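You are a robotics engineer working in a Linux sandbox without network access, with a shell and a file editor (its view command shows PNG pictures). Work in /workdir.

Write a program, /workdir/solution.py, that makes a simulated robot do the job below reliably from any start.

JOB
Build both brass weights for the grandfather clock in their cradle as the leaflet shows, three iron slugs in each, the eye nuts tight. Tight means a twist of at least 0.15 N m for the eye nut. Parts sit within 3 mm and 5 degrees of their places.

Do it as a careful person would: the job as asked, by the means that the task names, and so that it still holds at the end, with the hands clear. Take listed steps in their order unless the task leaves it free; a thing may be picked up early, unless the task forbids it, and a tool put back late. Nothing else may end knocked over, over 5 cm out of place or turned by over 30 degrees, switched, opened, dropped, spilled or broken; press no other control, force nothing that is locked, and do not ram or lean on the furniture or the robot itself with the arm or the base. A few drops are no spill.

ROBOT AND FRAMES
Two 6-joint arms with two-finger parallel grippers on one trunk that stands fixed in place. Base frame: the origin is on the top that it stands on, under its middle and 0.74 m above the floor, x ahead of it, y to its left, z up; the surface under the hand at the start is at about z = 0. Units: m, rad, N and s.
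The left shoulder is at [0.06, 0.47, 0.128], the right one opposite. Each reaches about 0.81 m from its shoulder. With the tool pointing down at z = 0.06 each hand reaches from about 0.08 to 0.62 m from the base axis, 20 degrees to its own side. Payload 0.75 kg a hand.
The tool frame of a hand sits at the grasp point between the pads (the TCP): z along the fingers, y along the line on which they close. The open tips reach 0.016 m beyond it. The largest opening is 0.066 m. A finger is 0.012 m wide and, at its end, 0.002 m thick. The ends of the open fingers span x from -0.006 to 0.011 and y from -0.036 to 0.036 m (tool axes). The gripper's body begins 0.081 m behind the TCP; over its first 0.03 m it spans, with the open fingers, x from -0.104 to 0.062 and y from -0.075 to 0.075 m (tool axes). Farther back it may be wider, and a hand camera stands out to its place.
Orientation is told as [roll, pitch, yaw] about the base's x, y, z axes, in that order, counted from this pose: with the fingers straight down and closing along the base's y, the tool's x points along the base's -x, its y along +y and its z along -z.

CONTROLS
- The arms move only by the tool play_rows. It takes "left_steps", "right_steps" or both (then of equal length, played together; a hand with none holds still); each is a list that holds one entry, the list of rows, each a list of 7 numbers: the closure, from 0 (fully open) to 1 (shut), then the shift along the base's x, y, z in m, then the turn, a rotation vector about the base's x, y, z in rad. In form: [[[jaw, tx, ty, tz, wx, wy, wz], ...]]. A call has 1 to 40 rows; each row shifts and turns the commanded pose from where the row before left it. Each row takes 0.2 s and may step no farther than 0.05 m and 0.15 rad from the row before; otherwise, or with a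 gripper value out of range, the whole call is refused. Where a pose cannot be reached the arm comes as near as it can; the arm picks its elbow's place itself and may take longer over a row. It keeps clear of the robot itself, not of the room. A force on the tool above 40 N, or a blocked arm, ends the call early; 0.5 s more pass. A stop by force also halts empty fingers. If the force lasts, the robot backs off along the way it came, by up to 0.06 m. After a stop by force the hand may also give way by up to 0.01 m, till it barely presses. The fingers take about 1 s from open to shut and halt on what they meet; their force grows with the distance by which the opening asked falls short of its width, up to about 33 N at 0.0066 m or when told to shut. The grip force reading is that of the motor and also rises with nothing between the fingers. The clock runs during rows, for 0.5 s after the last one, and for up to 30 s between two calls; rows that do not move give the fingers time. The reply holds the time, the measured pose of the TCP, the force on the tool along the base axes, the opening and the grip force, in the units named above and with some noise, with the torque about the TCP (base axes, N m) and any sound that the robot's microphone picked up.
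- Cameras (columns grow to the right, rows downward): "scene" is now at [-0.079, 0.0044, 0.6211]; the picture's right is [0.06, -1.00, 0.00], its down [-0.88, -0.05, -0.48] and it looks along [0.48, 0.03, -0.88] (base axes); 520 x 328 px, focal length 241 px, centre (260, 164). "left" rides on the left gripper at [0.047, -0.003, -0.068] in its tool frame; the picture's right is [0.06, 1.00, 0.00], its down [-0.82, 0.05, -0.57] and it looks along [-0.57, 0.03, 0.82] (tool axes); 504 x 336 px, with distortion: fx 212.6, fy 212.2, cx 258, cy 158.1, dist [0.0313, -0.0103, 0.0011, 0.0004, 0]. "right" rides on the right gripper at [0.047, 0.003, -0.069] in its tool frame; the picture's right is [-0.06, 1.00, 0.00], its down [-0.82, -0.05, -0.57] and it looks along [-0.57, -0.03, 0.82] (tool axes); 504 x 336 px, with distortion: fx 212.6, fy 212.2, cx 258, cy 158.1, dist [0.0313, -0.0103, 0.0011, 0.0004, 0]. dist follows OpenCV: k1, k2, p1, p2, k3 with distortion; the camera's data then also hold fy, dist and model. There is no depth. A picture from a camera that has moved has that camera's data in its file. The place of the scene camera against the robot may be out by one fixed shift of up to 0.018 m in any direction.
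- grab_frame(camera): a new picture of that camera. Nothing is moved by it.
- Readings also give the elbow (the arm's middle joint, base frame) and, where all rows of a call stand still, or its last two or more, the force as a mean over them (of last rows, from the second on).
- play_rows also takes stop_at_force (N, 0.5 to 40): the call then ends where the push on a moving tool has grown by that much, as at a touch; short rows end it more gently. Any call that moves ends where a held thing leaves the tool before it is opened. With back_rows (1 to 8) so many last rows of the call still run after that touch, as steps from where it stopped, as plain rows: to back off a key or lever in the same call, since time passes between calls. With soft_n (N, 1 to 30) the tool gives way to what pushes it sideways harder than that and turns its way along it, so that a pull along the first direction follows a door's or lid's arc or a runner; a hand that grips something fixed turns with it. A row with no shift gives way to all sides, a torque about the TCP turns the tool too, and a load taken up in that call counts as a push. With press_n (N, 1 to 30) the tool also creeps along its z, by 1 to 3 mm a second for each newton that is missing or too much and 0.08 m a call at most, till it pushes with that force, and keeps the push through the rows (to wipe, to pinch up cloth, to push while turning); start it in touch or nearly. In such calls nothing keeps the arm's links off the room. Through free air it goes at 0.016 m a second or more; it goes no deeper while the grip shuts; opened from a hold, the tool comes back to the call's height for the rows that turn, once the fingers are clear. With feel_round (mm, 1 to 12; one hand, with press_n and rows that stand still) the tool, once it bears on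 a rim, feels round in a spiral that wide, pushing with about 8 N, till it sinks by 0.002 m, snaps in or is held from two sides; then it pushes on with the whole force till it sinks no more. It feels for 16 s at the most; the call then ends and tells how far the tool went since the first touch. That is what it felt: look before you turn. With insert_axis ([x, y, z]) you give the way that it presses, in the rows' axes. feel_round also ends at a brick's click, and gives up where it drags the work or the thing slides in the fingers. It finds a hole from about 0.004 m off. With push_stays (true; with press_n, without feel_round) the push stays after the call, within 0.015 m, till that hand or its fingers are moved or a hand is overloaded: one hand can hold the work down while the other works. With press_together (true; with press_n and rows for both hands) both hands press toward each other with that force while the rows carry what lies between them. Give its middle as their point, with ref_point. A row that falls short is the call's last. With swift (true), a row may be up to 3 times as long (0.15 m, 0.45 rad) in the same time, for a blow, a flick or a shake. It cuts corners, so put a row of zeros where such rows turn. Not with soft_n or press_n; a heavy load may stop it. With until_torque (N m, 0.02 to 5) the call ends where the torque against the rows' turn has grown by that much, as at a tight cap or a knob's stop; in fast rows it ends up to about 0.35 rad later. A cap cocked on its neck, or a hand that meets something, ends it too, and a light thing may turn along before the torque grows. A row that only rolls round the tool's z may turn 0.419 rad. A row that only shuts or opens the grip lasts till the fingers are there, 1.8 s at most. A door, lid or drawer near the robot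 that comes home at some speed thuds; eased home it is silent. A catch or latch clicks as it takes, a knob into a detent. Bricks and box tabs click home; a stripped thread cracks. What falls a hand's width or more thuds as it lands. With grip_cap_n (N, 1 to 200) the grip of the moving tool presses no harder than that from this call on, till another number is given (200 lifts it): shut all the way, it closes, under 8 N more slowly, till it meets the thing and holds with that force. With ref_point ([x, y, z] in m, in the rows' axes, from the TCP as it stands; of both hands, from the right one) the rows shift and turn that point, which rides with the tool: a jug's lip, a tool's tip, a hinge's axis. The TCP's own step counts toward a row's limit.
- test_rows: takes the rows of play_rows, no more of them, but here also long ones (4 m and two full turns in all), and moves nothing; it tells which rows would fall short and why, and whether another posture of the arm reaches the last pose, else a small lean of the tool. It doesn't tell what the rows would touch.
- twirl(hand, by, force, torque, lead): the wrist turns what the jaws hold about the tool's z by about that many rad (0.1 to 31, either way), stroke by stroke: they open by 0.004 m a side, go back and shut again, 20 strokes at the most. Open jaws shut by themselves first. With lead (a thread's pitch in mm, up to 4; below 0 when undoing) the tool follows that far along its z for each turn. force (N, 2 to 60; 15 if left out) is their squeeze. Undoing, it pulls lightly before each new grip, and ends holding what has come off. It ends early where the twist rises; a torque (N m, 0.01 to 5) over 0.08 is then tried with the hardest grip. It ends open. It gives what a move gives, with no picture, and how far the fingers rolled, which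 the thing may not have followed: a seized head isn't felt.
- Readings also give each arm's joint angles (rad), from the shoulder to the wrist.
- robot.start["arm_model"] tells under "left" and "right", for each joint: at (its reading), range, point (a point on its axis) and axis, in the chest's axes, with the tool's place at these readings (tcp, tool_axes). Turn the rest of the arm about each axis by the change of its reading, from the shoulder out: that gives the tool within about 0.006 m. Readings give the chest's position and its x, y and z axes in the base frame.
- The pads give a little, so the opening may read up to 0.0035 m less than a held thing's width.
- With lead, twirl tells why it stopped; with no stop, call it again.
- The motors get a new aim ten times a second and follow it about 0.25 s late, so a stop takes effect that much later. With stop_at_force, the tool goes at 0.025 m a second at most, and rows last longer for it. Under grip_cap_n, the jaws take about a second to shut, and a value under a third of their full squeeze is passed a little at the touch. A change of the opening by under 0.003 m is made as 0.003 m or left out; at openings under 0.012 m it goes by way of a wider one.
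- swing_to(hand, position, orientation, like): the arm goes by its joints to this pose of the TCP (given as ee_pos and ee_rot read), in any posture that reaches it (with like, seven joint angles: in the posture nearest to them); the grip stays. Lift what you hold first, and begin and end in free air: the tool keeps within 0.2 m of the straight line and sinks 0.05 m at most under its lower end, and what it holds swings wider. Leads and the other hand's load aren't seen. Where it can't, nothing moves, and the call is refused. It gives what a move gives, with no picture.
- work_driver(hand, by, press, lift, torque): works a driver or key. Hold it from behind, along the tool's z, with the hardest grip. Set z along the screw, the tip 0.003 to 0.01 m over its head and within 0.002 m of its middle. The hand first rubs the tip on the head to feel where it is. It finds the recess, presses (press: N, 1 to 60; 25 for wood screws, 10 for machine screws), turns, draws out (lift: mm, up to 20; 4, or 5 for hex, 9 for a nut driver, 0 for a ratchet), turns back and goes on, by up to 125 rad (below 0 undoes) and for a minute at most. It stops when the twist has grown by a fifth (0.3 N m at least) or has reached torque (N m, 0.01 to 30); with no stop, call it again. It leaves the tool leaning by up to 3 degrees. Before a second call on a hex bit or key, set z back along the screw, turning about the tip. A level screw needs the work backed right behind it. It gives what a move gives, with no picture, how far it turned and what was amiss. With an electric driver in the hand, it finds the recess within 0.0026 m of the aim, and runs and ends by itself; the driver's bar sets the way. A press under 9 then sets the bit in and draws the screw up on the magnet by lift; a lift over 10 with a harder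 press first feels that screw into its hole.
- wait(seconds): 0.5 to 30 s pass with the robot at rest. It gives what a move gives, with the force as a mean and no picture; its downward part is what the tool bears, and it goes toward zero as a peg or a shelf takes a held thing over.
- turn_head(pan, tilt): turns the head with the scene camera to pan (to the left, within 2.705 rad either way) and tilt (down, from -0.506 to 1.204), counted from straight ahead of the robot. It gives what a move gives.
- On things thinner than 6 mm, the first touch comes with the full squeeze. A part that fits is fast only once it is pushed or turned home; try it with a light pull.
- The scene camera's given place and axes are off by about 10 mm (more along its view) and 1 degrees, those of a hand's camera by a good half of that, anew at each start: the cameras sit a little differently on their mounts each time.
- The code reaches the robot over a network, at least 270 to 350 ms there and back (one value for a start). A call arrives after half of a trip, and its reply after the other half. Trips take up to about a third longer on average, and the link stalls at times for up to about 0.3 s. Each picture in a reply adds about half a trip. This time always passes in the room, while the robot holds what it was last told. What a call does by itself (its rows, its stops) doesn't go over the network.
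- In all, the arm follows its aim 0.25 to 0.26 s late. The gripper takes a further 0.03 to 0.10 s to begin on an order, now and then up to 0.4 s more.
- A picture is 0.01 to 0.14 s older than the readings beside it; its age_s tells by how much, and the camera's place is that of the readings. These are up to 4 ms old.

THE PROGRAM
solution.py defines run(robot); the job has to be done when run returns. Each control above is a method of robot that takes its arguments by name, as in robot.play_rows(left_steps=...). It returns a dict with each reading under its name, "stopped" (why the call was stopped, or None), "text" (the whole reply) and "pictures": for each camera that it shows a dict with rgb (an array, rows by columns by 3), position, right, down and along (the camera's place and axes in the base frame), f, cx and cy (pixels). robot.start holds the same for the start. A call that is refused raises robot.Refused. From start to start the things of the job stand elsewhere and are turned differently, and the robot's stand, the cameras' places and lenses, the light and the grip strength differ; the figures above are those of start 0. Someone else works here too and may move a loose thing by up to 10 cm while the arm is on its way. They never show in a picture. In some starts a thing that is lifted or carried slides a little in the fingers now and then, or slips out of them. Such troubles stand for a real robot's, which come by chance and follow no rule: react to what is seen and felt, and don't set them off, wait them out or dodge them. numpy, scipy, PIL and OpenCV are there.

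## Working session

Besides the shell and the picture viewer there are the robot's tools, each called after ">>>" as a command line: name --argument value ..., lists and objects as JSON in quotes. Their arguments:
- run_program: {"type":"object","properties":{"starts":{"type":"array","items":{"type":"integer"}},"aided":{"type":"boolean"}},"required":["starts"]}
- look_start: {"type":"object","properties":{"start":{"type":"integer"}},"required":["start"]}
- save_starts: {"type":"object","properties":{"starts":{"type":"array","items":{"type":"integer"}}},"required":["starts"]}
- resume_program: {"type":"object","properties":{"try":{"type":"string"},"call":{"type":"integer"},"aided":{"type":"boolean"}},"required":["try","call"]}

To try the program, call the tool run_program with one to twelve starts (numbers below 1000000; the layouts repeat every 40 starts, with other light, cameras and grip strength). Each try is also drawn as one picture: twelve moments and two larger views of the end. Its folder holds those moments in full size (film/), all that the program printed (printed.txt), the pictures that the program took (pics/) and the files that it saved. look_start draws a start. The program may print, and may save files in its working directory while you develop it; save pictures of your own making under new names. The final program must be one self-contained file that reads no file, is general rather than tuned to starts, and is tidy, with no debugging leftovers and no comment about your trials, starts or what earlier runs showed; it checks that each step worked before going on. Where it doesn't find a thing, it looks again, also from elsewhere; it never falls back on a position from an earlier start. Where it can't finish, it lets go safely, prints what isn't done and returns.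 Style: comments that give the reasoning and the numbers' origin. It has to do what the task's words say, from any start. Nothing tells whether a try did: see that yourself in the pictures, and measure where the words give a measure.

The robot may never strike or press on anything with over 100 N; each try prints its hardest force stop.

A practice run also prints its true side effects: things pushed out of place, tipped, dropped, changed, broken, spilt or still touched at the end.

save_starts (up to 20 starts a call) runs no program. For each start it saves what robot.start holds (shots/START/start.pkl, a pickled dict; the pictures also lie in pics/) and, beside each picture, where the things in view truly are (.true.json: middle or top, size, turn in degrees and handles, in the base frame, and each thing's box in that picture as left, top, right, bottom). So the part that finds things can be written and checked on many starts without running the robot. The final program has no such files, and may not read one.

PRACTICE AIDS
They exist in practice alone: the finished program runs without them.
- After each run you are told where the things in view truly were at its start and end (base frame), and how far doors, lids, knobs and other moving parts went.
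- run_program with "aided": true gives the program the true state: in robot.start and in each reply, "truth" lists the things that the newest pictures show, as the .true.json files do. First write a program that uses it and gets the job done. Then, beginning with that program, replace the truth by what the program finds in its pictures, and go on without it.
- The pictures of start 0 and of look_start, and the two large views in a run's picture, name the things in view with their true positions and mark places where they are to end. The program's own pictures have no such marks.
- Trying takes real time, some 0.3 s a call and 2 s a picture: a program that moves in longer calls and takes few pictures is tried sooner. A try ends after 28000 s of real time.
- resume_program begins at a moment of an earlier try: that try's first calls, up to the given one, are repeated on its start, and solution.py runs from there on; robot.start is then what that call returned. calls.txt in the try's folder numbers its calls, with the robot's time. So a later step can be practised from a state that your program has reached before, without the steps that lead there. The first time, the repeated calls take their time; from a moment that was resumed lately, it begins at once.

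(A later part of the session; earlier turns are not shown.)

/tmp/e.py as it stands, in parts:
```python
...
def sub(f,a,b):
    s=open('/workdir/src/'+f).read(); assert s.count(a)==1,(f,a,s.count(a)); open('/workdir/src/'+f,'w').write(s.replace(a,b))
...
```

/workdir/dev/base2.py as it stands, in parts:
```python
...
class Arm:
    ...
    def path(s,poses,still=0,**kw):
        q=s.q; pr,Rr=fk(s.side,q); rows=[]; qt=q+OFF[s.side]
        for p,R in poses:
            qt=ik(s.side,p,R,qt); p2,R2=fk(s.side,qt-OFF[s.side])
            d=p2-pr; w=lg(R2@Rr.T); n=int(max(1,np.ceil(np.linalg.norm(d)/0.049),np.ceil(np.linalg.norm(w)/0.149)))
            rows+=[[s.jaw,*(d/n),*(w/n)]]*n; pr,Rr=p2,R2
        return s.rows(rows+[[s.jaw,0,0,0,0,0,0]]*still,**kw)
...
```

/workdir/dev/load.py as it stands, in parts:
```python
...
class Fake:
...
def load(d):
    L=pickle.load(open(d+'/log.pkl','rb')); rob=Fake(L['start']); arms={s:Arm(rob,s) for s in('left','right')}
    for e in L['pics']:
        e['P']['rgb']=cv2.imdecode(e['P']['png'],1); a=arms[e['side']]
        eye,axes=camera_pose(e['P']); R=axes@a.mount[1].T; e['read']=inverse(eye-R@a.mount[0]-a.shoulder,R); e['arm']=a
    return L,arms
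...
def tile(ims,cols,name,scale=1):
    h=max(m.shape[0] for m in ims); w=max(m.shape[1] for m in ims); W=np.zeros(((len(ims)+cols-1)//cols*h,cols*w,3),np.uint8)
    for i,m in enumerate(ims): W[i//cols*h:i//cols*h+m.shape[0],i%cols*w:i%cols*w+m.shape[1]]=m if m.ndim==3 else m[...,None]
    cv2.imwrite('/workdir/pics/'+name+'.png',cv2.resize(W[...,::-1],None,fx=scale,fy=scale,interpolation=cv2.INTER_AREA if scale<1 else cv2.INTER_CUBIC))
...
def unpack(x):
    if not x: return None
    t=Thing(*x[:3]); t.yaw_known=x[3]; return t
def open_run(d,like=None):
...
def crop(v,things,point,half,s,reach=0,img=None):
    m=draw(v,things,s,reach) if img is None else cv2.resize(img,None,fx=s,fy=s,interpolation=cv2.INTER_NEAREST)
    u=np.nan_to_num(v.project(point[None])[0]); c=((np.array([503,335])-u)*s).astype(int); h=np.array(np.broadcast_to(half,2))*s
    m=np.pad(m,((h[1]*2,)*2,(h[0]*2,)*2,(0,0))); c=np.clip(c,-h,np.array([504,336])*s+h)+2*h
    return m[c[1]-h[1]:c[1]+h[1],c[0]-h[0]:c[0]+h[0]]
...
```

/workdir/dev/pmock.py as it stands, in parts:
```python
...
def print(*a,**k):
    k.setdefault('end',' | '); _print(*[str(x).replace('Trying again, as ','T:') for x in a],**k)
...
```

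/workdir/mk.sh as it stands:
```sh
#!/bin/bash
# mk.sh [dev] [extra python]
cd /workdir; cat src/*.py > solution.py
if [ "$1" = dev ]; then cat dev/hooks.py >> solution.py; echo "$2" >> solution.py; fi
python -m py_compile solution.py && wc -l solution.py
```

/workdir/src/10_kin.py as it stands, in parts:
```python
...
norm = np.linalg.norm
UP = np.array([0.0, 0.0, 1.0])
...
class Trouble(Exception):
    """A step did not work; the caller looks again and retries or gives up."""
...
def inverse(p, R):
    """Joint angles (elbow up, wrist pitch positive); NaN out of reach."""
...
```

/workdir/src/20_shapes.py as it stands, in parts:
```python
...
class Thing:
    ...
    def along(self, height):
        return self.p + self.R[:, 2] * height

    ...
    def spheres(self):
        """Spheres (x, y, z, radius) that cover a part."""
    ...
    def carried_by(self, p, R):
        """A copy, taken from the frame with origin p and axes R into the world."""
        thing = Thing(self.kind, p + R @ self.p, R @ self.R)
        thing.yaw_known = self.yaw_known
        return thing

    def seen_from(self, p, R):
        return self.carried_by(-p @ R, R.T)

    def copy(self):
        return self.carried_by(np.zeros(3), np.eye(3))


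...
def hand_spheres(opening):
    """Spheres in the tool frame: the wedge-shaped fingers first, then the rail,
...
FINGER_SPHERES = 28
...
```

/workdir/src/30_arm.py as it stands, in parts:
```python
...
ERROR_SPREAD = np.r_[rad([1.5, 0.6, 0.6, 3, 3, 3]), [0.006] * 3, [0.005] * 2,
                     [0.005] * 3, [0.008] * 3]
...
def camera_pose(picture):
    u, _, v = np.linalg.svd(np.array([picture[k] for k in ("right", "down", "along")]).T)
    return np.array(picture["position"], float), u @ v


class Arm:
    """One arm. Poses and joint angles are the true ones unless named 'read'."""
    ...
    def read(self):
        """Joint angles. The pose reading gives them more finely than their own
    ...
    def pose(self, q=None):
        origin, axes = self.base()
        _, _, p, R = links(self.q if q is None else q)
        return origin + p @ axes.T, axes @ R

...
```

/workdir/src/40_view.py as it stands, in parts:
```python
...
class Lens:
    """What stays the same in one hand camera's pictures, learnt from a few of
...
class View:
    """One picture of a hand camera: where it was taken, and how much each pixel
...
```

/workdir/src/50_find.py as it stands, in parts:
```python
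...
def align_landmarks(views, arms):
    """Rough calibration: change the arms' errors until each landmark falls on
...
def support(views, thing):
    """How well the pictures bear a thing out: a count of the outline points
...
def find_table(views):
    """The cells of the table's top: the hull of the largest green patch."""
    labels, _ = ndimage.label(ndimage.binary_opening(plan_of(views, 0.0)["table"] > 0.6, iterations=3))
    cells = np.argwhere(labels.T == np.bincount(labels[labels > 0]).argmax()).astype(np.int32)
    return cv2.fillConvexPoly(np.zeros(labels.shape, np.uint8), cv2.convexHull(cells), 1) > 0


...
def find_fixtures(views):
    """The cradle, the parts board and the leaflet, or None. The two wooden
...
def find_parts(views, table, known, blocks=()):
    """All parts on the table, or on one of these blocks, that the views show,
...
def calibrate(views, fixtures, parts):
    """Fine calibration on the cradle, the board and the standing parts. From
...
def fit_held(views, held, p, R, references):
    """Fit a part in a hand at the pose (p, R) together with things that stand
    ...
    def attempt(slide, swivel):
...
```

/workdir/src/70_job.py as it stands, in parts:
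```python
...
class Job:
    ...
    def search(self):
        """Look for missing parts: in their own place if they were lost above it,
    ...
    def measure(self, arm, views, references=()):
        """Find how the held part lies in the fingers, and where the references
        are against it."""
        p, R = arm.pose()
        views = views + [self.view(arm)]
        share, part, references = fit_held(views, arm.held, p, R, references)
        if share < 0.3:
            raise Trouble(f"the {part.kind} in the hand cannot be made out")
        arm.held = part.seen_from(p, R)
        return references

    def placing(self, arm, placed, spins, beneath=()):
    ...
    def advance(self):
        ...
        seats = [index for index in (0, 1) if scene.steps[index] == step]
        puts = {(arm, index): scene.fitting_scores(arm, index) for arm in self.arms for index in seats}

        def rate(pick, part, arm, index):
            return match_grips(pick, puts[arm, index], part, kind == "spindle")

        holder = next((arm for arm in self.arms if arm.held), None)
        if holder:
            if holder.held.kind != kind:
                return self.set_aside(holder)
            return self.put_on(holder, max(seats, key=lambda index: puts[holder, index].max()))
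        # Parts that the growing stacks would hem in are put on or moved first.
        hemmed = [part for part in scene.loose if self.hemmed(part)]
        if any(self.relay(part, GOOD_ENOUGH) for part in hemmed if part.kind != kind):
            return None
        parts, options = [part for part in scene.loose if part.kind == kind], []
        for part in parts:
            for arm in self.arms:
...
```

```bash
cd /workdir; sed -n 1,60p src/50_find.py; sed -n 120,150p src/50_find.py; sed -n 305,376p src/50_find.py; sed -n 50,95p runs/042_start263/calls.txt | tr '\n' ';'; ls runs/042_start263/pics/*.png | xargs -n1 basename | tr '\n' ' '
```

```text
# ------------------------------------------------------- fitting and finding
# How far a thing may be from where it is thought to be: shifts, then turns.
ON_TABLE = np.array([0.02, 0.02, 0, 0, 0, 0.5])


def fit(views, things, reaches, spread=ON_TABLE, axes=np.eye(3), pointing=0.001, calibrate=False):
    """Move things until their outlines lie on the edges in the pictures, by
    robust Gauss-Newton steps. Each camera may also point wrong by a little
    (rad); with calibrate, the errors of the arms are fitted as well. A spread
    and its axes are given for all things or for each. Gives what remains of
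    each spread."""
    arms = list(dict.fromkeys(view.arm for view in views)) if calibrate else []
    spread, axes = np.broadcast_to(spread, (len(things), 6)), np.broadcast_to(axes, (len(things), 3, 3))
    scale = np.concatenate([spread.ravel(), np.repeat(np.broadcast_to(pointing, len(views)), 3)]
                           + [ERROR_SPREAD] * len(arms))
    first_view, first_arm = spread.size, spread.size + 3 * len(views)
    state = np.zeros(len(scale))
    for k, arm in enumerate(arms):
        state[first_arm + 17 * k:][:17] = arm.errors / ERROR_SPREAD
    sensitivities = [view.sensitivity() for view in views] if calibrate else []
    for reach in reaches:
        blocks = []
        for v, view in enumerate(views):
            for t, thing in enumerate(things):
                if norm(thing.middle - view.eye) > 0.6:
                    continue
                for material, points, normals in view.outline(thing):
                    miss, strength = view.edges(material, points, normals, reach)
                    moved = view.project(points[:, None] + 1e-5 * np.eye(4, 3))
                    rate = np.nan_to_num(((moved[:, :3] - moved[:, 3:]) * normals[:, None]).sum(-1) / 1e-5)
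                    camera = -np.c_[rate, np.cross(points - view.eye, rate)]
                    rows = np.c_[rate @ axes[t], np.cross(points - thing.middle, rate) @ axes[t], camera[:, 3:]]
                    index = np.r_[6 * t:6 * t + 6, first_view + 3 * v:first_view + 3 * v + 3]
                    if calibrate:
                        rows = np.c_[rows, camera @ sensitivities[v]]
                        index = np.r_[index, first_arm + 17 * arms.index(view.arm) + np.arange(17)]
                    blocks.append((index, rows * scale[index], miss, strength))
        step = np.zeros(len(scale))
        for width in (reach, reach / 2, reach / 4):
            matrix, vector = np.eye(len(scale)), -state
            for index, rows, miss, strength in blocks:
                weighted = rows.T * (strength / (1 + ((miss - rows @ step[index]) / width)**2))
                matrix[np.ix_(index, index)] += weighted @ rows
                vector[index] += weighted @ miss
            step = np.linalg.solve(matrix, vector)
        state = state + step
        for thing, frame, motion in zip(things, axes, (step * scale)[:first_view].reshape(-1, 6)):
            twist = from_rotvec(frame @ motion[3:])
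            thing.p = thing.middle + frame @ motion[:3] + twist @ (thing.p - thing.middle)
            thing.R = twist @ thing.R
        for k, arm in enumerate(arms):
            arm.errors = (state * scale)[first_arm + 17 * k:][:17]
        for view, twist in zip(views, (state * scale)[first_view:first_arm].reshape(-1, 3)):
            view.eye, view.axes = view.arm.camera(view.read)
            view.axes = from_rotvec(twist) @ view.axes
    return (np.sqrt(np.diag(np.linalg.inv(matrix))) * scale)[:first_view].reshape(-1, 6)


    return (pull.max(1) > 0.5).mean()


def support(views, thing):
    """How well the pictures bear a thing out: a count of the outline points
    that lie on an edge less those that speak against it, and the same as a
    share. Points that something else hides count for nothing on the table, and
    a little against a thing that is higher up, where no table can show instead.
    Any long line may pass for a rod, so a rod cannot raise the share."""
    tally = np.zeros((2, 2))  # for and against, of the body and of a rod
    for view in views:
        if norm(thing.middle - view.eye) < 0.6:
            for material, points, normals in view.outline(thing):
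                miss, strength = view.edges(material, points, normals, 2)
                hit = strength * np.exp(-(miss / 1.6)**4)
                uv, high = view.project(points), np.maximum(aloft(points), thing.lowest > 0.012)
                # The outer 0.006 m of a slug's flank mirror the table.
                depth = np.maximum(view.pixels(0.006 * (material == "iron"), points), 2.5)
                wrong = view.looks("table", uv - depth[:, None] * normals)
                if material != "steel":
                    wrong = wrong + 0.5 * (1 - high) * view.looks(material, uv + 2.5 * normals)
                wrong = np.maximum(wrong, 0.3 * high * (hit < 0.1))
                tally[int(material == "steel")] += hit.sum(), (wrong * (1 - hit)).sum()
    good, bad = np.cumsum(tally, 0).T
    return good[1] - bad[1], ((good - bad) / (good + bad + 5)).min()


CELL = 0.004
GRID = np.dstack([*np.meshgrid(np.arange(-0.3, 0.9, CELL), np.arange(-0.75, 0.75, CELL), indexing="ij"),
                  np.zeros((300, 375))])



def calibrate(views, fixtures, parts):
    """Fine calibration on the cradle, the board and the standing parts. From
    afar the thin brass discs show only their bright face, so their height is
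    left a little free."""
    things = fixtures[:2] + [part for part in parts if part.upright]
    spread = [ON_TABLE + 0.002 * np.eye(6)[2] * (thing.kind in ("top", "spindle")) for thing in things]
    fit(views, things, (6, 4, 3, 2, 2), spread, calibrate=True)
    for part in parts:
        part.p[2] *= not part.upright


def fit_held(views, held, p, R, references):
    """Fit a part in a hand at the pose (p, R) together with things that stand
    near it; the last view is from that hand. The pads fix the part along the
    tool's y, but it may have slid and swivelled between them, so the fit starts
    from several guesses. Gives the share of its support, the part and the things."""
    cocking = 0.1 if held.kind == "nut" else 0.02
    spread = [(0.004, 0.0007, 0.004, cocking, 0.08, cocking)]
    spread += [(0.0012, 0.0012, 0.0008, 0, 0, 0) if thing.kind == "cradle"
               else (0.0012, 0.0012, 0.0008, 0.006, 0.006, 0) for thing in references]
    axes = [R] + [np.eye(3)] * len(references)
    pointing = np.array([0.005] * (len(views) - 1) + [0.0015])

    def attempt(slide, swivel):
        part = held.carried_by(p, R @ turn(1, rad(swivel)))
        part.p = part.p - slide * UP
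        things = [part] + [thing.copy() for thing in references]
        for view in views:
            view.eye, view.axes = view.arm.camera(view.read)
        fit(views, things, (7, 5, 4, 3, 2, 2), spread, axes, pointing)
        return *support(views, part), part, things[1:]

    guesses = [(slide, swivel) for slide in (0, 0.005, 0.01) for swivel in (0, -5, 5, -12, 12, -20, 20)]
    counts = [attempt(*guess)[0] for guess in guesses]
    return attempt(*guesses[np.argmax(np.array(counts) >= max(counts) - 0.05 * abs(max(counts)))])[1:]


def find_seated(views, kind, place):
    """A part that the pictures show upright within 0.004 m of a place, or None."""
    parts = [Thing(kind, place, turn(2, yaw)) for yaw in rad(np.arange(0, 180, 20 if kind == "nut" else 180))]
    for part in parts:
        fit(views, [part], (4, 3, 2), (0.0015, 0.0015, 0.003, 0.02, 0.02, 0.2 * (kind == "nut")))
    part = max(parts, key=lambda part: support(views, part)[0])
    count, share = support(views, part)
    return part if count > 8 and share > 0.45 and norm(part.p - place) < 0.004 else None


def boss_yaw(views, spindle):
    """How far a spindle's square boss is turned from its present axes: the yaw
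    at which its upright corners best account for the steps in these side views."""
    yaws, across = rad(np.arange(0, 90)), np.arange(-0.013, 0.0131, 0.0002)
    scores = np.zeros(len(yaws))
    for view in views:
        eye = (view.eye - spindle.p) @ spindle.R
        side = heading(bearing(eye) + np.pi / 2)
        grid = across[:, None] * side + np.linspace(0.002, 0.009, 8)[:, None, None] * UP
        strip = sample(view.rgb, view.project(spindle.p + grid @ spindle.R.T)).astype(np.float32)
        step = np.sqrt(norm(ndimage.gaussian_filter1d(strip.mean(0), 2, axis=0, order=1), axis=1))
        faces = heading(yaws[:, None] + np.arange(4) * np.pi / 2)
        corners = 0.007 * (faces + np.roll(faces, 1, 1))
        facing = faces @ eye > 0.007
        places = corners @ side / (1 - corners @ eye / (eye @ eye))
        places[~(facing | np.roll(facing, 1, 1))] = 1
        # The spindle may appear up to a millimetre beside its place in each view.
        shifts = np.arange(-0.0012, 0.0013, 0.0002)
        miss = np.abs(across - places[..., None, None] - shifts[:, None]).min(1)
        match = np.exp(-(miss / 0.0005)**2) @ (step / step.mean() - 1)
        scores += (match - (shifts / 0.001)**2).max(1)
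    return yaws[ndimage.gaussian_filter1d(scores, 1.5, mode="wrap").argmax()]
50 111.5 s play_rows;51 111.8 s grab_frame;52 114.7 s play_rows;53 115.1 s grab_frame;54 118.9 s play_rows;55 152.5 s play_rows;56 152.8 s grab_frame;57 155.3 s play_rows;58 155.6 s grab_frame;59 157.2 s play_rows;60 158.4 s play_rows;61 159.7 s play_rows;62 161.3 s play_rows;63 162.9 s play_rows;64 164.6 s play_rows;65 166.2 s play_rows;66 168.1 s play_rows;67 169.4 s play_rows;68 170.7 s play_rows;69 171.9 s play_rows;70 173.4 s play_rows;71 175.6 s play_rows;72 181.9 s play_rows;73 186.3 s play_rows;74 186.6 s grab_frame;75 190.7 s play_rows;76 191.0 s grab_frame;77 196.2 s play_rows;78 196.6 s grab_frame;79 204.4 s play_rows;80 204.7 s grab_frame;81 205.2 s grab_frame;82 209.4 s play_rows;83 211.3 s play_rows;84 211.7 s grab_frame;85 216.1 s play_rows;86 216.5 s grab_frame;87 220.9 s play_rows;88 221.2 s grab_frame;89 228.2 s play_rows;90 228.6 s grab_frame;91 229.0 s grab_frame;92 233.5 s play_rows;93 235.8 s play_rows;94 236.1 s grab_frame;95 241.0 s play_rows;000_left.png 000_right.png 000_scene.png 008_left.png 011_left.png 014_left.png 016_left.png 019_left.png 021_left.png 024_left.png 027_left.png 029_left.png 032_left.png 035_left.png 037_left.png 041_right.png 044_right.png 047_right.png 049_right.png 052_right.png 054_right.png 057_right.png 060_right.png 062_right.png 065_right.png 068_right.png 070_right.png 075_left.png 077_left.png 096_right.png 098_right.png 101_right.png 103_right.png 104_left.png 108_right.png 110_right.png 113_right.png 115_right.png 116_left.png 120_right.png 122_right.png 125_right.png 127_right.png 128_left.png 132_right.png 134_right.png 137_right.png 139_right.png 140_left.png 144_right.png 146_right.png 148_right.png 150_right.png 151_left.png 155_right.png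 157_right.png 159_right.png 161_right.png 163_left.png 166_right.png 168_right.png 170_right.png 173_right.png 174_left.png 177_right.png 179_right.png 182_right.png 184_right.png 185_left.png 188_right.png 191_right.png 193_right.png 195_right.png 196_left.png 199_right.png 201_right.png 204_right.png 206_right.png 207_left.png 210_right.png 212_right.png 215_right.png 217_right.png 218_left.png 221_right.png 223_right.png 226_right.png 228_right.png 229_left.png 232_right.png 234_right.png 236_right.png 238_right.png 239_left.png 
```

```bash
cd /workdir; ./mk.sh dev "MOST_SETBACKS = 3"; python - <<'E'
import cv2,numpy as np
d='runs/042_start263/pics/'
n=['096_right','098_right','101_right','103_right','104_left','077_left']
ims=[cv2.imread(d+x+'.png')[::-1,::-1] for x in n]
cv2.imwrite('pics/dbg.png',np.vstack([np.hstack(ims[:3]),np.hstack(ims[3:])]))
E
```

```text
2290 solution.py
```

View /workdir/pics/dbg.png

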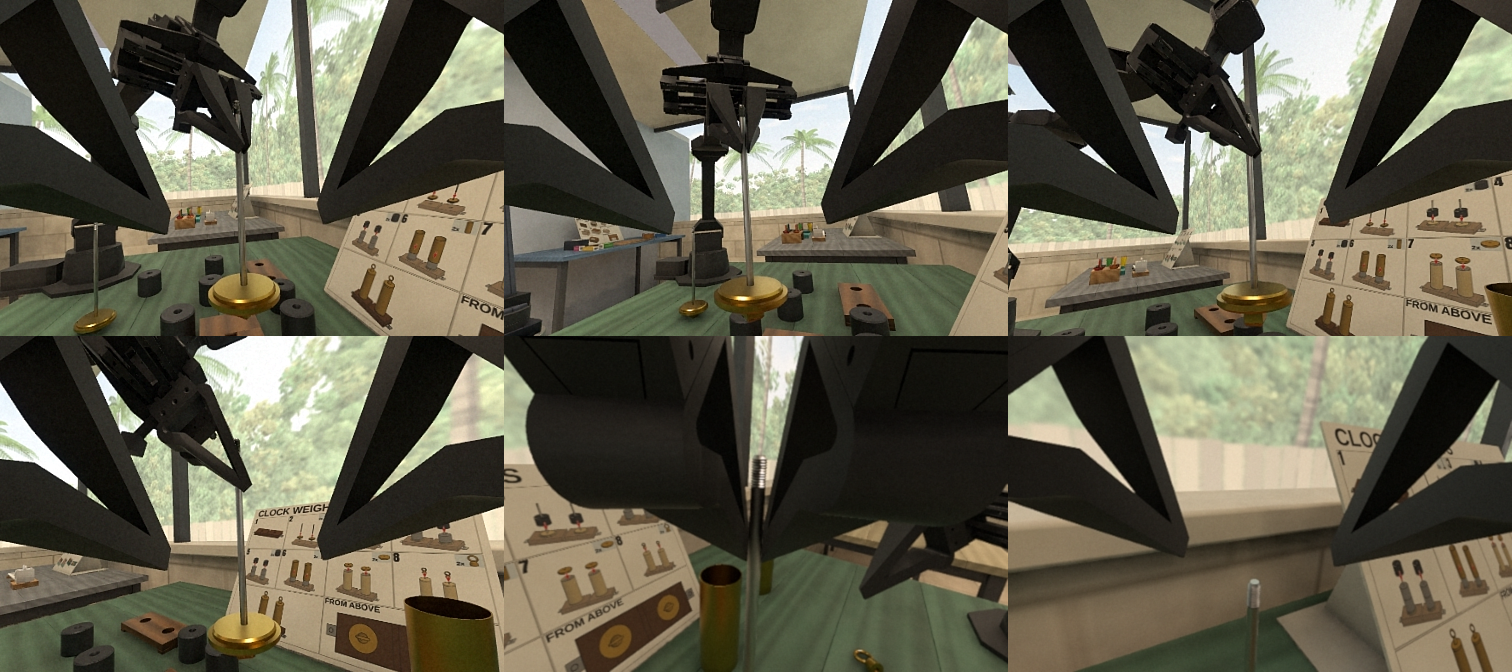

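>>> run_program --starts '[263]' --aided true

```text
start 263: the program ran to its end; ended at 1659 s after 859 calls; force stops 0; side effects: none; picture: runs/043_start263/film.png
truly, at the start (base frame, m): weight spindle middle [0.173, 0.207, 0.087], turned -26.0 degrees; iron slug middle [0.373, 0.382, 0.021], turned -169.0 degrees; iron slug middle [0.228, 0.326, 0.021], turned -162.0 degrees; iron slug middle [0.478, 0.1, 0.021], turned 7.0 degrees; brass shell middle [0.543, -0.341, 0.069], turned -120.0 degrees; brass top middle [0.338, -0.165, 0.008], turned 146.0 degrees; weight spindle middle [0.635, 0.32, 0.087], turned -12.0 degrees; iron slug middle [0.36, 0.244, 0.021], turned 117.0 degrees; iron slug middle [0.307, 0.141, 0.021], turned 10.0 degrees; iron slug middle [0.483, 0.177, 0.021], turned 27.0 degrees; brass shell middle [0.501, -0.155, 0.069], turned 158.0 degrees; brass top middle [0.241, -0.014, 0.008], turned 162.0 degrees; eye nut middle [0.32, -0.275, 0.006], turned 42.0 degrees; eye nut middle [0.174, -0.115, 0.006], turned -71.0 degrees; leaflet middle [0.678, -0.006, 0.133], turned -90.0 degrees; parts board middle [0.49, 0.31, 0.009], turned -90.0 degrees
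truly, at the end (base frame, m): weight spindle middle [0.38, 0.09, 0.097], turned 176.0 degrees; brass shell middle [0.38, -0.03, 0.098], turned -133.0 degrees; brass top middle [0.38, -0.03, 0.168], turned 14.0 degrees; weight spindle middle [0.38, -0.03, 0.097], turned -94.0 degrees; brass shell middle [0.38, 0.09, 0.098], turned -159.0 degrees; brass top middle [0.38, 0.09, 0.168], turned -178.0 degrees; eye nut middle [0.38, -0.03, 0.197], turned 155.0 degrees; eye nut middle [0.38, 0.09, 0.197], turned 76.0 degrees; parts board middle [0.49, 0.31, 0.009], turned -90.0 degrees
Nut 1 took 0.41 N m.
Nut 2 took 0.44 N m.
Weight 1: done.
Weight 2: done.
clock 1659.2 calls 859 cpu 102
```

```bash
cd /workdir; cp bak/solution_11of12.py solution.py; cat runs/042_start263/pics/096_right.json; echo; cat runs/042_start263/pics/104_left.json; echo; head -40 runs/043_start263/diag.txt | cut -c1-260; grep -n "def viewpoints" -A48 src/60_plan.py
```

```text
{"position": [0.352, -0.2057, 0.2125], "right": [-0.984, 0.1747, 0.0348], "down": [0.0219, -0.075, 0.9969], "along": [0.1768, 0.9818, 0.07], "f": 212.6, "cx": 258.0, "cy": 158.1, "fy": 212.2, "dist": [0.0313, -0.0103, 0.0011, 0.0004, 0], "model": "radial", "age_s": 0.097}
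{"position": [0.3384, 0.0371, 0.2821], "right": [0.8467, 0.5322, -0.0045], "down": [0.1506, -0.2316, 0.9611], "along": [0.5103, -0.8144, -0.2763], "f": 212.6, "cx": 258.0, "cy": 158.1, "fy": 212.2, "dist": [0.0313, -0.0103, 0.0011, 0.0004, 0], "model": "radial", "age_s": 0.087}
54 118 SURVEY 14 missing [] cradle [382.3, 26.8, 0.0] cpu 59
54 118    errs [('shell', [1.7, -3.5, 0.0]), ('shell', [-0.1, -3.7, -0.0]), ('spindle', [3.4, -4.8, 0.5]), ('top', [1.7, -3.5, -0.3]), ('top', [2.1, -2.9, -0.2]), ('spindle', [3.5, -3.3, 0.5]), ('slug', [3.0, -4.1, 0.0]), ('slug', [2.1, -3.9, -0.0]), ('slug', 
54 118 CHECKPOINT [0, 0]
54 118 PICK left spindle[638.4, 315.2, -0.0] 
56 152    locate spindle [637.3, 316.0, -0.2] sup 149 0.89 pics [24] err [2.3, -4.0, 0.3] tilt 0.0/0 yaw -2.5/-12.0
67 170    lower left give 2.95 left 0.1 err [-0.7, -0.5, 0.1] calls 7 84.8:-0.2,-1.8/3 63.7:0.4,-0.6/2 44.2:-0.1,-0.3/2 24.2:0.3,-0.8/2 4.5:0.3,-1.0/2 1.4:-0.6,-0.6/1 0.1:-0.7,-0.5/2
69 174 PUT_ON left 0
69 174 FIND_BOSS left 0
79 202    measure spindle [380.4, -35.0, 168.6] share 0.78 pics [26, 27, 28, 29, 30] err [0.9, -1.6, 0.1] tilt 0.5/0 yaw -60.8/-70.0
79 202    in hand moved [-0.5, 0.5, -1.2] [0.4 0.4 0.3] refs []
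79 202    boss err [0.9, -1.6, 0.1] tilt 0.5/0 yaw 23.2/-70.0
86 225    measure spindle [381.4, -33.7, 115.2] share 0.80 pics [31, 32, 33] err [2.0, -1.1, -1.3] tilt 0.6/0 yaw 0.0/-93.0
86 225    in hand moved [0.4, 0.0, -0.3] [ 0.2 -0.7 -0.2] refs [[-1.4, 1.2, -0.9]]
99 245    lower left give 2.84 left -0.1 err [1.4, 0.7, -0.1] calls 10 21.8:0.4,-0.4/3 17.9:-0.1,0.2/2 17.3:-0.1,0.1/4 14.3:0.3,-0.4/3 11.7:0.1,-0.1/3 11.0:0.1,-0.1/5 11.0:0.3,-0.4/7 10.7:0.3,-0.4/9 1.5:1.2,1.0/3 -0.1:1.4,0.7/3
99 245    release spindle finger tilt 39 open 0.0048 q [-0.89  0.51  1.39 -0.54  0.71  0.9 ]
104 250    find_seated spindle [384.3, -33.1, 9.0] sup 142 0.85 pics [34, 35] err [2.9, -2.4, -0.5] tilt 1.0/0 yaw 0.0/-93.0
104 250 CHECKPOINT [1, 0]
104 250 PICK left spindle[176.5, 203.7, 0.0] 
107 265    locate spindle [179.0, 201.9, -0.1] sup 160 0.86 pics [36] err [6.0, -5.1, 0.4] tilt 0.0/0 yaw 6.9/-26.0
121 286    lower left give 0.88 left -0.4 err [0.0, 0.2, -0.4] calls 10 89.0:-0.8,-0.1/-1 76.2:-0.7,-1.3/1 62.0:0.1,-0.0/0 48.1:0.9,1.0/0 33.5:1.1,0.5/-0 20.5:0.6,0.3/1 6.7:0.5,0.4/1 3.8:0.6,-0.1/0 0.8:0.1,0.3/-0 -0.4:0.0,0.2/-0
123 290 PUT_ON left 1
123 290 FIND_BOSS left 1
133 320    measure spindle [382.4, 83.8, 176.0] share 0.85 pics [38, 39, 40, 41, 42] err [0.7, -2.0, 0.5] tilt 0.2/0 yaw 139.2/108.0
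133 320    in hand moved [-2.0, 0.3, 1.3] [0.5 0.7 0.1] refs []
133 320    boss err [0.7, -2.0, 0.5] tilt 0.2/0 yaw -162.8/108.0
140 344    measure spindle [381.4, 85.3, 117.3] share 0.90 pics [43, 44, 45] err [0.8, -3.9, -0.2] tilt 0.2/0 yaw -90.3/-180.0
140 344    in hand moved [0.1, -0.4, -0.1] [ 0.2  0.1 -0.2] refs [[-1.6, -0.1, -0.7]]
151 361    lower left give 1.98 left -0.3 err [-0.2, -0.2, -0.3] calls 9 19.6:0.2,-0.5/1 17.1:0.1,-0.3/1 14.1:-0.1,0.1/0 11.8:-0.1,-0.8/0 9.9:-0.5,-0.2/1 5.5:-0.4,-0.3/-1 4.1:-0.2,-0.4/0 2.5:0.2,-0.8/1 -0.3:-0.2,-0.2/1
151 361    release spindle finger tilt 41 open 0.0048 q [-1.15  0.5   1.44  0.76  1.29 -1.78]
156 366    find_seated spindle [381.6, 86.3, 10.2] sup 122 0.81 pics [46, 47] err [2.2, -3.0, 0.7] tilt 0.6/0 yaw -0.0/-179.0
156 366 CHECKPOINT [1, 1]
156 366 PICK left slug[377.1, 377.6, 0.0] 
159 378    locate slug [376.8, 375.3, -0.1] sup 121 0.92 pics [48] err [3.8, -6.7, -0.1] tilt 0.0/0 yaw 12.6/-169.0
162 389    locate slug [378.2, 378.6, -0.4] sup 156 0.94 pics [49] err [5.2, -3.4, -0.4] tilt 0.0/0 yaw 12.6/-169.0
167 397    lower left give 1.04 left -1.0 err [-1.6, -0.1, -1.0] calls 4 18.8:0.7,0.9/1 4.0:-0.6,0.6/0 1.2:-1.8,0.5/-0 -1.0:-1.6,-0.1/-1
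169 401 PUT_ON left 1
173 412    measure slug [383.4, 85.5, 207.9] share 0.95 pics [50, 51] err [3.4, -2.5, -1.1] tilt 0.1/0 yaw 9.9/-171.0
173 412    in hand moved [1.1, 0.8, 0.9] [-0.1  0.1  0. ] refs [[-0.8, -0.1, -0.5], [0.3, 1.0, -1.2]]
195 445    lower left give 1.98 left 0.4 err [-0.3, 0.2, 0.4] calls 17 160.4:1.9,0.6/3 159.7:1.4,0.7/6 156.2:-0.1,1.6/5 155.9:-0.1,1.0/7 154.2:0.6,0.2/8 150.3:-0.5,-0.4/7 148.6:-0.3,-0.6/8 145.0:-0.5,-0.5/7 125.2:0.3,-0.7/7 105.3:-0.3,-0.5/7 85.1:-1.1,-0.5/7 6
195 445    release slug finger tilt 51 open 0.0477 q [-0.55  0.57  1.54 -0.98  1.23  2.  ]
316:    def viewpoints(self, arm, points, elevations, distances, subjects=(), others=()):
317-        """Joint angles from which a hand camera sees these points, with the
318-        azimuth of its sight and a score. The points come to lie just beyond the
319-        fingertips in the picture, 20 degrees from the tool's z. The other arm
320-        may go on to the joint angles 'others' meanwhile."""
321-        azimuth, elevation, distance = (g.ravel() for g in np.meshgrid(SPINS, rad(elevations), distances))
322-        sight = heading(azimuth) * np.cos(elevation)[:, None] - np.sin(elevation)[:, None] * UP
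323-        eye = points.mean(0) - distance[:, None] * sight
324-        R = attitude(azimuth, rad(70) - elevation)
325-        q = arm.joints(eye - R @ arm.mount[0], R)
326-        can = range_left(q) > 0.02
327-        q, eye, azimuth, distance = q[can], eye[can], azimuth[can], distance[can]
328-        room = room_round(arm, q, hand_spheres(FULL_OPENING), self.obstacles(), [arm.other.q, *others])
329-        rays = points[:, None] + np.linspace(0.25, 0.9, 12)[:, None] * (eye[:, None, None] - points[:, None])
330-        solids = [solid for solid in self.obstacles(subjects) if solid not in self.doubtful]
331-        clear = np.minimum(gaps(rays, np.zeros(1), solids), arm_gap(rays, 0, arm.other, arm.other.q))
332-        shown = ramp(clear.min(-1), 0.0, 0.01).mean(-1)
333-        score = shown * ramp(room, 0.02, 0.03) * np.sqrt(min(distances) / distance)
334-        good = (score > 0.2) & (shown > 0.6)
335-        return q[good], azimuth[good], score[good]
```

```bash
cd /workdir; cat > dev/ev_263.py <<'E'
exec(open('dev/load.py').read())
import json,os
d='runs/042_start263/pics/'
def pic(n):
    P=json.load(open(d+n+'.json')); P['rgb']=cv2.imread(d+n+'.png')[...,::-1].copy(); return P
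names=sorted(os.path.basename(f)[:-4] for f in glob.glob(d+'*.png') if not os.path.basename(f).startswith('000'))
L=pickle.load(open('runs/043_start263/log.pkl','rb')); rob=Fake(L['start']); arms={s:Arm(rob,s) for s in('left','right')}
def shot(n):
    a=arms[n.split('_')[1]]; P=pic(n); eye,axes=camera_pose(P); R=axes@a.mount[1].T; return a,P,inverse(eye-R@a.mount[0]-a.shoulder,R)
S=[shot(n) for n in names[:24]]
for a in arms.values(): a.lens=Lens([P for t,P,_ in S if t is a])
if os.path.exists('/tmp/e263.pkl'):
    E=pickle.load(open('/tmp/e263.pkl','rb'))
    for s in arms: arms[s].errors=E[s]
else:
    V=[View(*s) for s in S]; print(align_landmarks(V,list(arms.values()))); fx=find_fixtures(V); tb=find_table(V); parts=find_parts(V,tb,fx); calibrate(V,fx,parts)
    print([(t.kind,t.p.round(4)) for t in fx+parts])
    pickle.dump({s:a.errors for s,a in arms.items()},open('/tmp/e263.pkl','wb'))
C=L['checks'][min(L['checks'])]
for s,c in zip(arms,C['arms']): print(s,'errors diff',((arms[s].errors-c['errors'])/ERROR_SPREAD).round(2))
if __name__=='__main__':
    A=open_run('043_start263'); b=[e for e in A['events'] if e[0]=='before'][0]; held=unpack(b[2]).seen_from(*b[3]); print('held',held.p,held.R[:,2])
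    ims=[]
    for k in range(26,26+5*4,5):
        V=[View(*shot(n)) for n in names[k:k+5]]; a=arms['left']; q=V[-1].read+a.errors[:6]; p,R=a.pose(q)
        for v in V[:-1]: v.screens=np.c_[a.spheres(q,hand_spheres(0.005))]
        V[-1].screens=np.c_[a.spheres(q,hand_spheres(0.005))][:FINGER_SPHERES]
        guess=held.carried_by(p,R)
        share,part,_=fit_held(V,held,p,R,[])
        print(names[k:k+5],'share %.2f'%share,part.p-guess.p,part.R[:,2],[np.round(support([v],part),2).tolist() for v in V])
        if k==26:
            ims+=[crop(v,[guess],guess.along(.05),(60,110),3) for v in V[:4]]+[crop(v,[part],guess.along(.05),(60,110),3,2) for v in V[:4]]
    tile(ims,4,'dbg')
E
OMP_NUM_THREADS=1 python dev/ev_263.py
```

```text
1.0
[('cradle', array([0.3825, 0.0271, 0.    ])), ('board', array([0.4934, 0.3059, 0.    ])), ('leaflet', array([ 0.68, -0.01,  0.  ])), ('shell', array([ 0.503 , -0.1582,  0.    ])), ('shell', array([ 0.5432, -0.3445, -0.    ])), ('top', array([ 0.34  , -0.1681, -0.    ])), ('spindle', array([ 0.6383,  0.3153, -0.    ])), ('spindle', array([0.1768, 0.204 , 0.    ])), ('top', array([ 0.2434, -0.0165, -0.    ])), ('nut', array([ 0.195 , -0.1097,  0.0109])), ('nut', array([ 0.3065, -0.2611,  0.0109])), ('slug', array([0.4862, 0.1732, 0.    ])), ('slug', array([0.3105, 0.1383, 0.    ])), ('slug', array([0.4803, 0.0964, 0.    ])), ('slug', array([0.3772, 0.3779, 0.    ])), ('slug', array([0.2314, 0.3225, 0.    ])), ('slug', array([0.3634, 0.24  , 0.    ]))]
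left errors diff [-0.01 -0.06  0.06 -0.   -0.   -0.01  0.05  0.05 -0.02  0.11  0.02 -0.04  0.03 -0.06  0.    0.08 -0.  ]
right errors diff [-0.02  0.15 -0.11  0.01  0.   -0.01  0.01  0.03  0.06 -0.03 -0.07  0.03 -0.06  0.   -0.05 -0.02  0.  ]
held [ 0.06   -0.      0.0738] [-0.6393  0.     -0.769 ]
['096_right', '098_right', '101_right', '103_right', '104_left'] share -0.06 [-0.0017 -0.0006 -0.0057] [0.0135 0.014  0.9998] [[59.63, -0.23], [82.06, 0.4], [86.41, 0.25], [79.5, 0.25], [11.57, -0.77]]
['108_right', '110_right', '113_right', '115_right', '116_left'] share 0.13 [-0.0098  0.0106  0.0016] [ 0.123  -0.1365  0.983 ] [[63.85, 0.43], [47.25, 0.2], [60.15, 0.39], [76.98, 0.34], [-4.18, -0.84]]
['120_right', '122_right', '125_right', '127_right', '128_left'] share 0.01 [-0.0017  0.0019 -0.0106] [0.013  0.0045 0.9999] [[80.13, 0.33], [60.5, 0.12], [72.68, 0.11], [72.87, 0.47], [14.84, -0.84]]
['132_right', '134_right', '137_right', '139_right', '140_left'] share -0.10 [-0.0012  0.0017 -0.0043] [ 0.0219 -0.0291  0.9993] [[55.91, 0.02], [84.65, 0.34], [53.31, 0.16], [65.55, 0.09], [29.51, -0.84]]
```

View /workdir/pics/dbg.png

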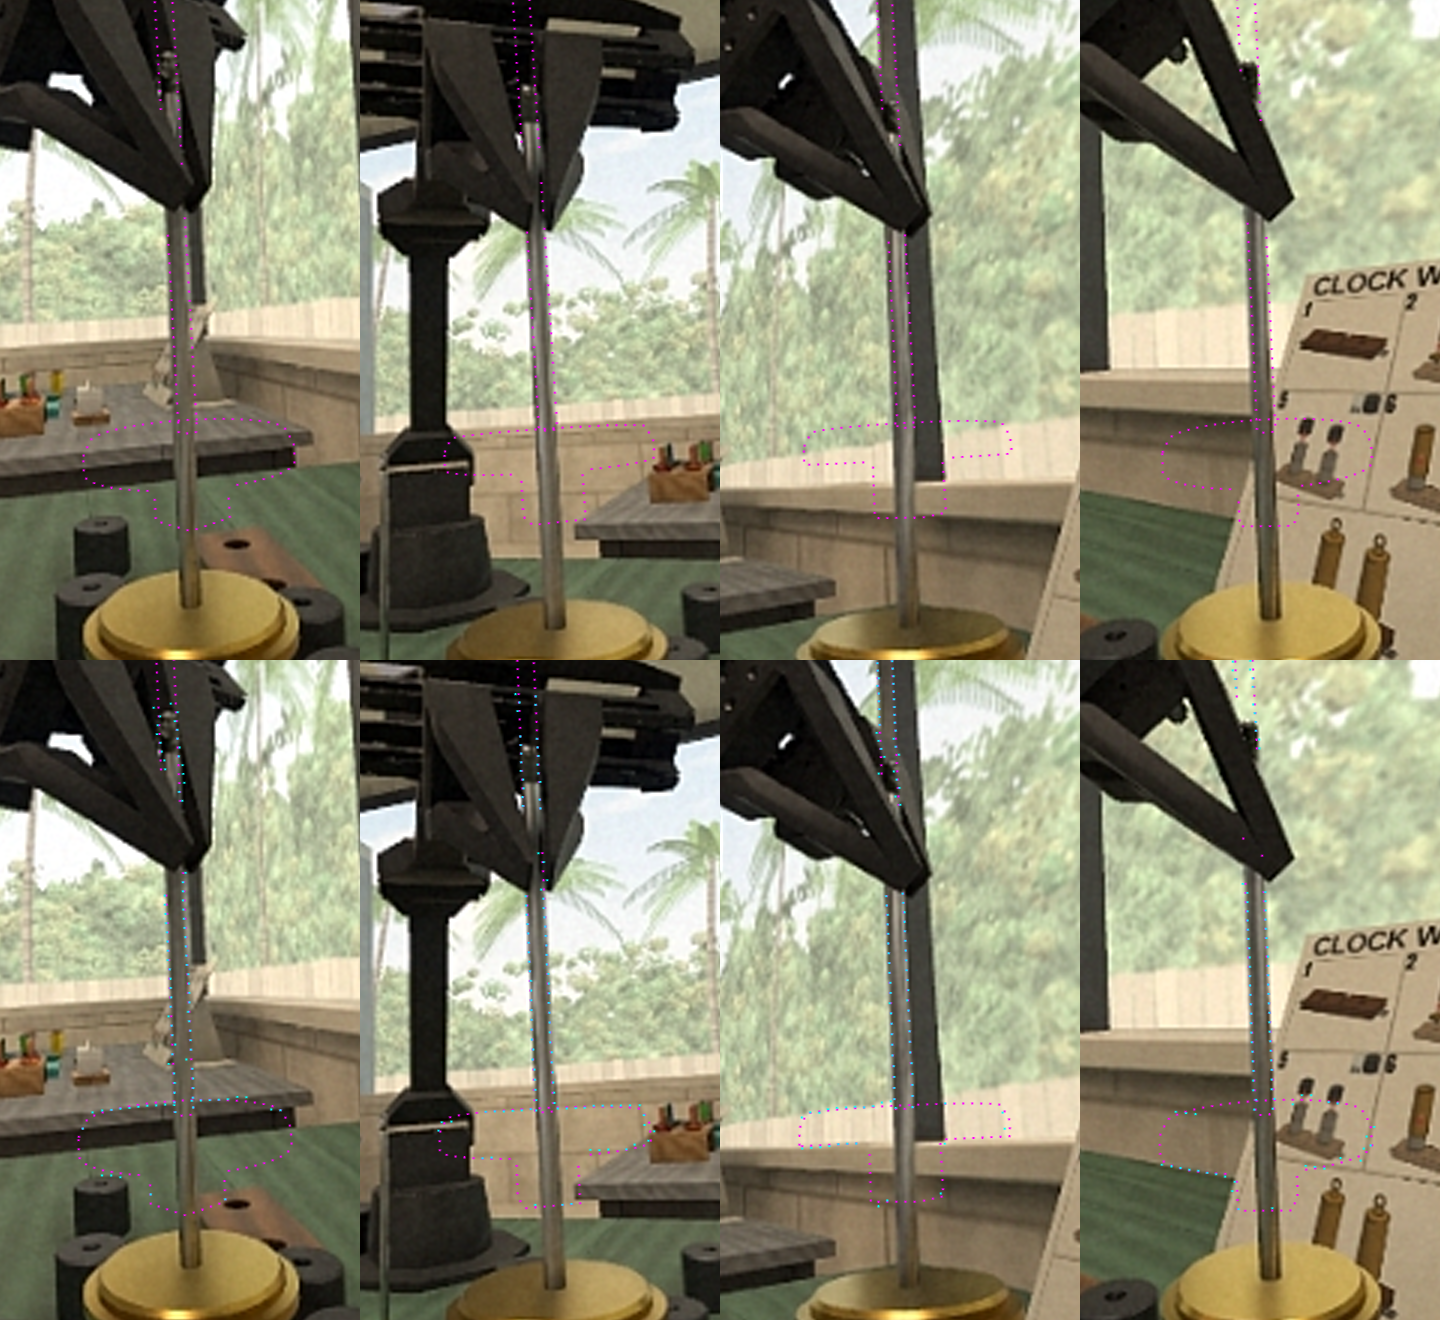

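```bash
cd /workdir; cat /tmp/e.py; python - <<'E'
exec(open('/tmp/e.py').read())
sub('50_find.py','''    guesses = [(slide, swivel) for slide in (0, 0.005, 0.01) for swivel in (0, -5, 5, -12, 12, -20, 20)]
    counts = [attempt(*guess)[0] for guess in guesses]
    return attempt(*guesses[np.argmax(np.array(counts) >= max(counts) - 0.05 * abs(max(counts)))])[1:]
''','''    # A part mostly slides by a few millimetres, but a tall one has room for far more.
    for farthest in (0.012, max(0.6 * held.height, 0.022)):
        guesses = [(slide, swivel) for slide in np.arange(0, farthest, 0.005)
                   for swivel in (0, -5, 5, -12, 12, -20, 20)]
        counts = np.array([attempt(*guess)[0] for guess in guesses])
        _, share, part, things = attempt(*guesses[np.argmax(counts >= counts.max() - 0.05 * abs(counts.max()))])
        if share > 0.45:
            break
    return share, part, things
''')
sub('50_find.py','''        part.p = part.p - slide * UP
''','''        part.p = part.p - slide * part.R[:, 2]
''')
sub('70_job.py','''        arm.held = part.seen_from(p, R)
        return references
''','''        before, arm.held = arm.held, part.seen_from(p, R)
        if abs((arm.held.middle - before.middle) @ before.R[:, 2]) > 0.015:  # the views and the way no longer suit
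            raise Trouble(f"the {part.kind} has slid along in the fingers")
        return references
''')
sub('70_job.py','''            if holder.held.kind != kind:
''','''            if holder.held.kind != kind or self.setbacks % 4 == 3:  # a new grip after three failures
''')
E
OMP_NUM_THREADS=1 python dev/ev_263.py; grep -h "  measure" runs/03[5-9]*/diag.txt runs/043*/diag.txt | python -c "
import sys,re,collections
d=collections.defaultdict(list)
for l in sys.stdin:
    m=re.search(r'measure (\w+) .* share (-?[\d.]+)',l)
    if m: d[m[1]].append(float(m[2]))
for k,v in d.items(): print(k,len(v),sorted(v)[:8])
"; grep -h "in hand moved" runs/03[5-9]*/diag.txt | python -c "
import sys,re,numpy as np
v=[np.linalg.norm(eval(re.search(r'moved (\[.*?\])',l)[1])) for l in sys.stdin]; print(len(v),np.round(sorted(v)[-25:],1))"
```

```text
import re
def sub(f,a,b):
    s=open('/workdir/src/'+f).read(); assert s.count(a)==1,(f,a,s.count(a)); open('/workdir/src/'+f,'w').write(s.replace(a,b))
def between(f,a,b,new):
    s=open('/workdir/src/'+f).read(); i=s.index(a); j=s.index(b,i) if b else len(s); open('/workdir/src/'+f,'w').write(s[:i]+new+s[j:])
left errors diff [-0.01 -0.06  0.06 -0.   -0.   -0.01  0.05  0.05 -0.02  0.11  0.02 -0.04  0.03 -0.06  0.    0.08 -0.  ]
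right errors diff [-0.02  0.15 -0.11  0.01  0.   -0.01  0.01  0.03  0.06 -0.03 -0.07  0.03 -0.06  0.   -0.05 -0.02  0.  ]
held [ 0.06   -0.      0.0738] [-0.6393  0.     -0.769 ]
['096_right', '098_right', '101_right', '103_right', '104_left'] share 0.86 [-0.002   0.0015 -0.0481] [ 0.0068 -0.0016  1.    ] [[137.29, 0.79], [149.49, 0.84], [121.43, 0.76], [131.42, 0.78], [31.67, 0.0]]
['108_right', '110_right', '113_right', '115_right', '116_left'] share 0.89 [-0.0024  0.0014 -0.0496] [ 0.0116 -0.0036  0.9999] [[134.13, 0.8], [121.04, 0.87], [122.35, 0.78], [138.32, 0.85], [23.31, 0.0]]
['120_right', '122_right', '125_right', '127_right', '128_left'] share 0.89 [-0.0022  0.0027 -0.0487] [ 0.0139 -0.0058  0.9999] [[137.2, 0.83], [141.49, 0.81], [132.07, 0.79], [112.58, 0.87], [36.56, 0.0]]
['132_right', '134_right', '137_right', '139_right', '140_left'] share 0.88 [-0.0013  0.0018 -0.0509] [ 0.0092 -0.0096  0.9999] [[128.56, 0.83], [144.47, 0.83], [119.76, 0.72], [138.34, 0.86], [63.62, 0.0]]
spindle 121 [-0.64, 0.0, 0.0, 0.33, 0.35, 0.64, 0.7, 0.71]
slug 159 [0.67, 0.73, 0.75, 0.8, 0.8, 0.8, 0.8, 0.8]
shell 52 [0.68, 0.78, 0.79, 0.79, 0.81, 0.82, 0.83, 0.84]
top 56 [0.59, 0.61, 0.65, 0.67, 0.69, 0.69, 0.7, 0.71]
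nut 54 [0.74, 0.78, 0.79, 0.8, 0.81, 0.82, 0.83, 0.84]
423 [ 4.1  4.2  4.4  4.4  4.5  4.5  4.5  4.6  4.6  4.7  4.8  5.2  5.2  5.3
  5.4  5.5  5.6  5.6  6.7  6.8  7.6  9.2  9.8 10.7 11.5]
```

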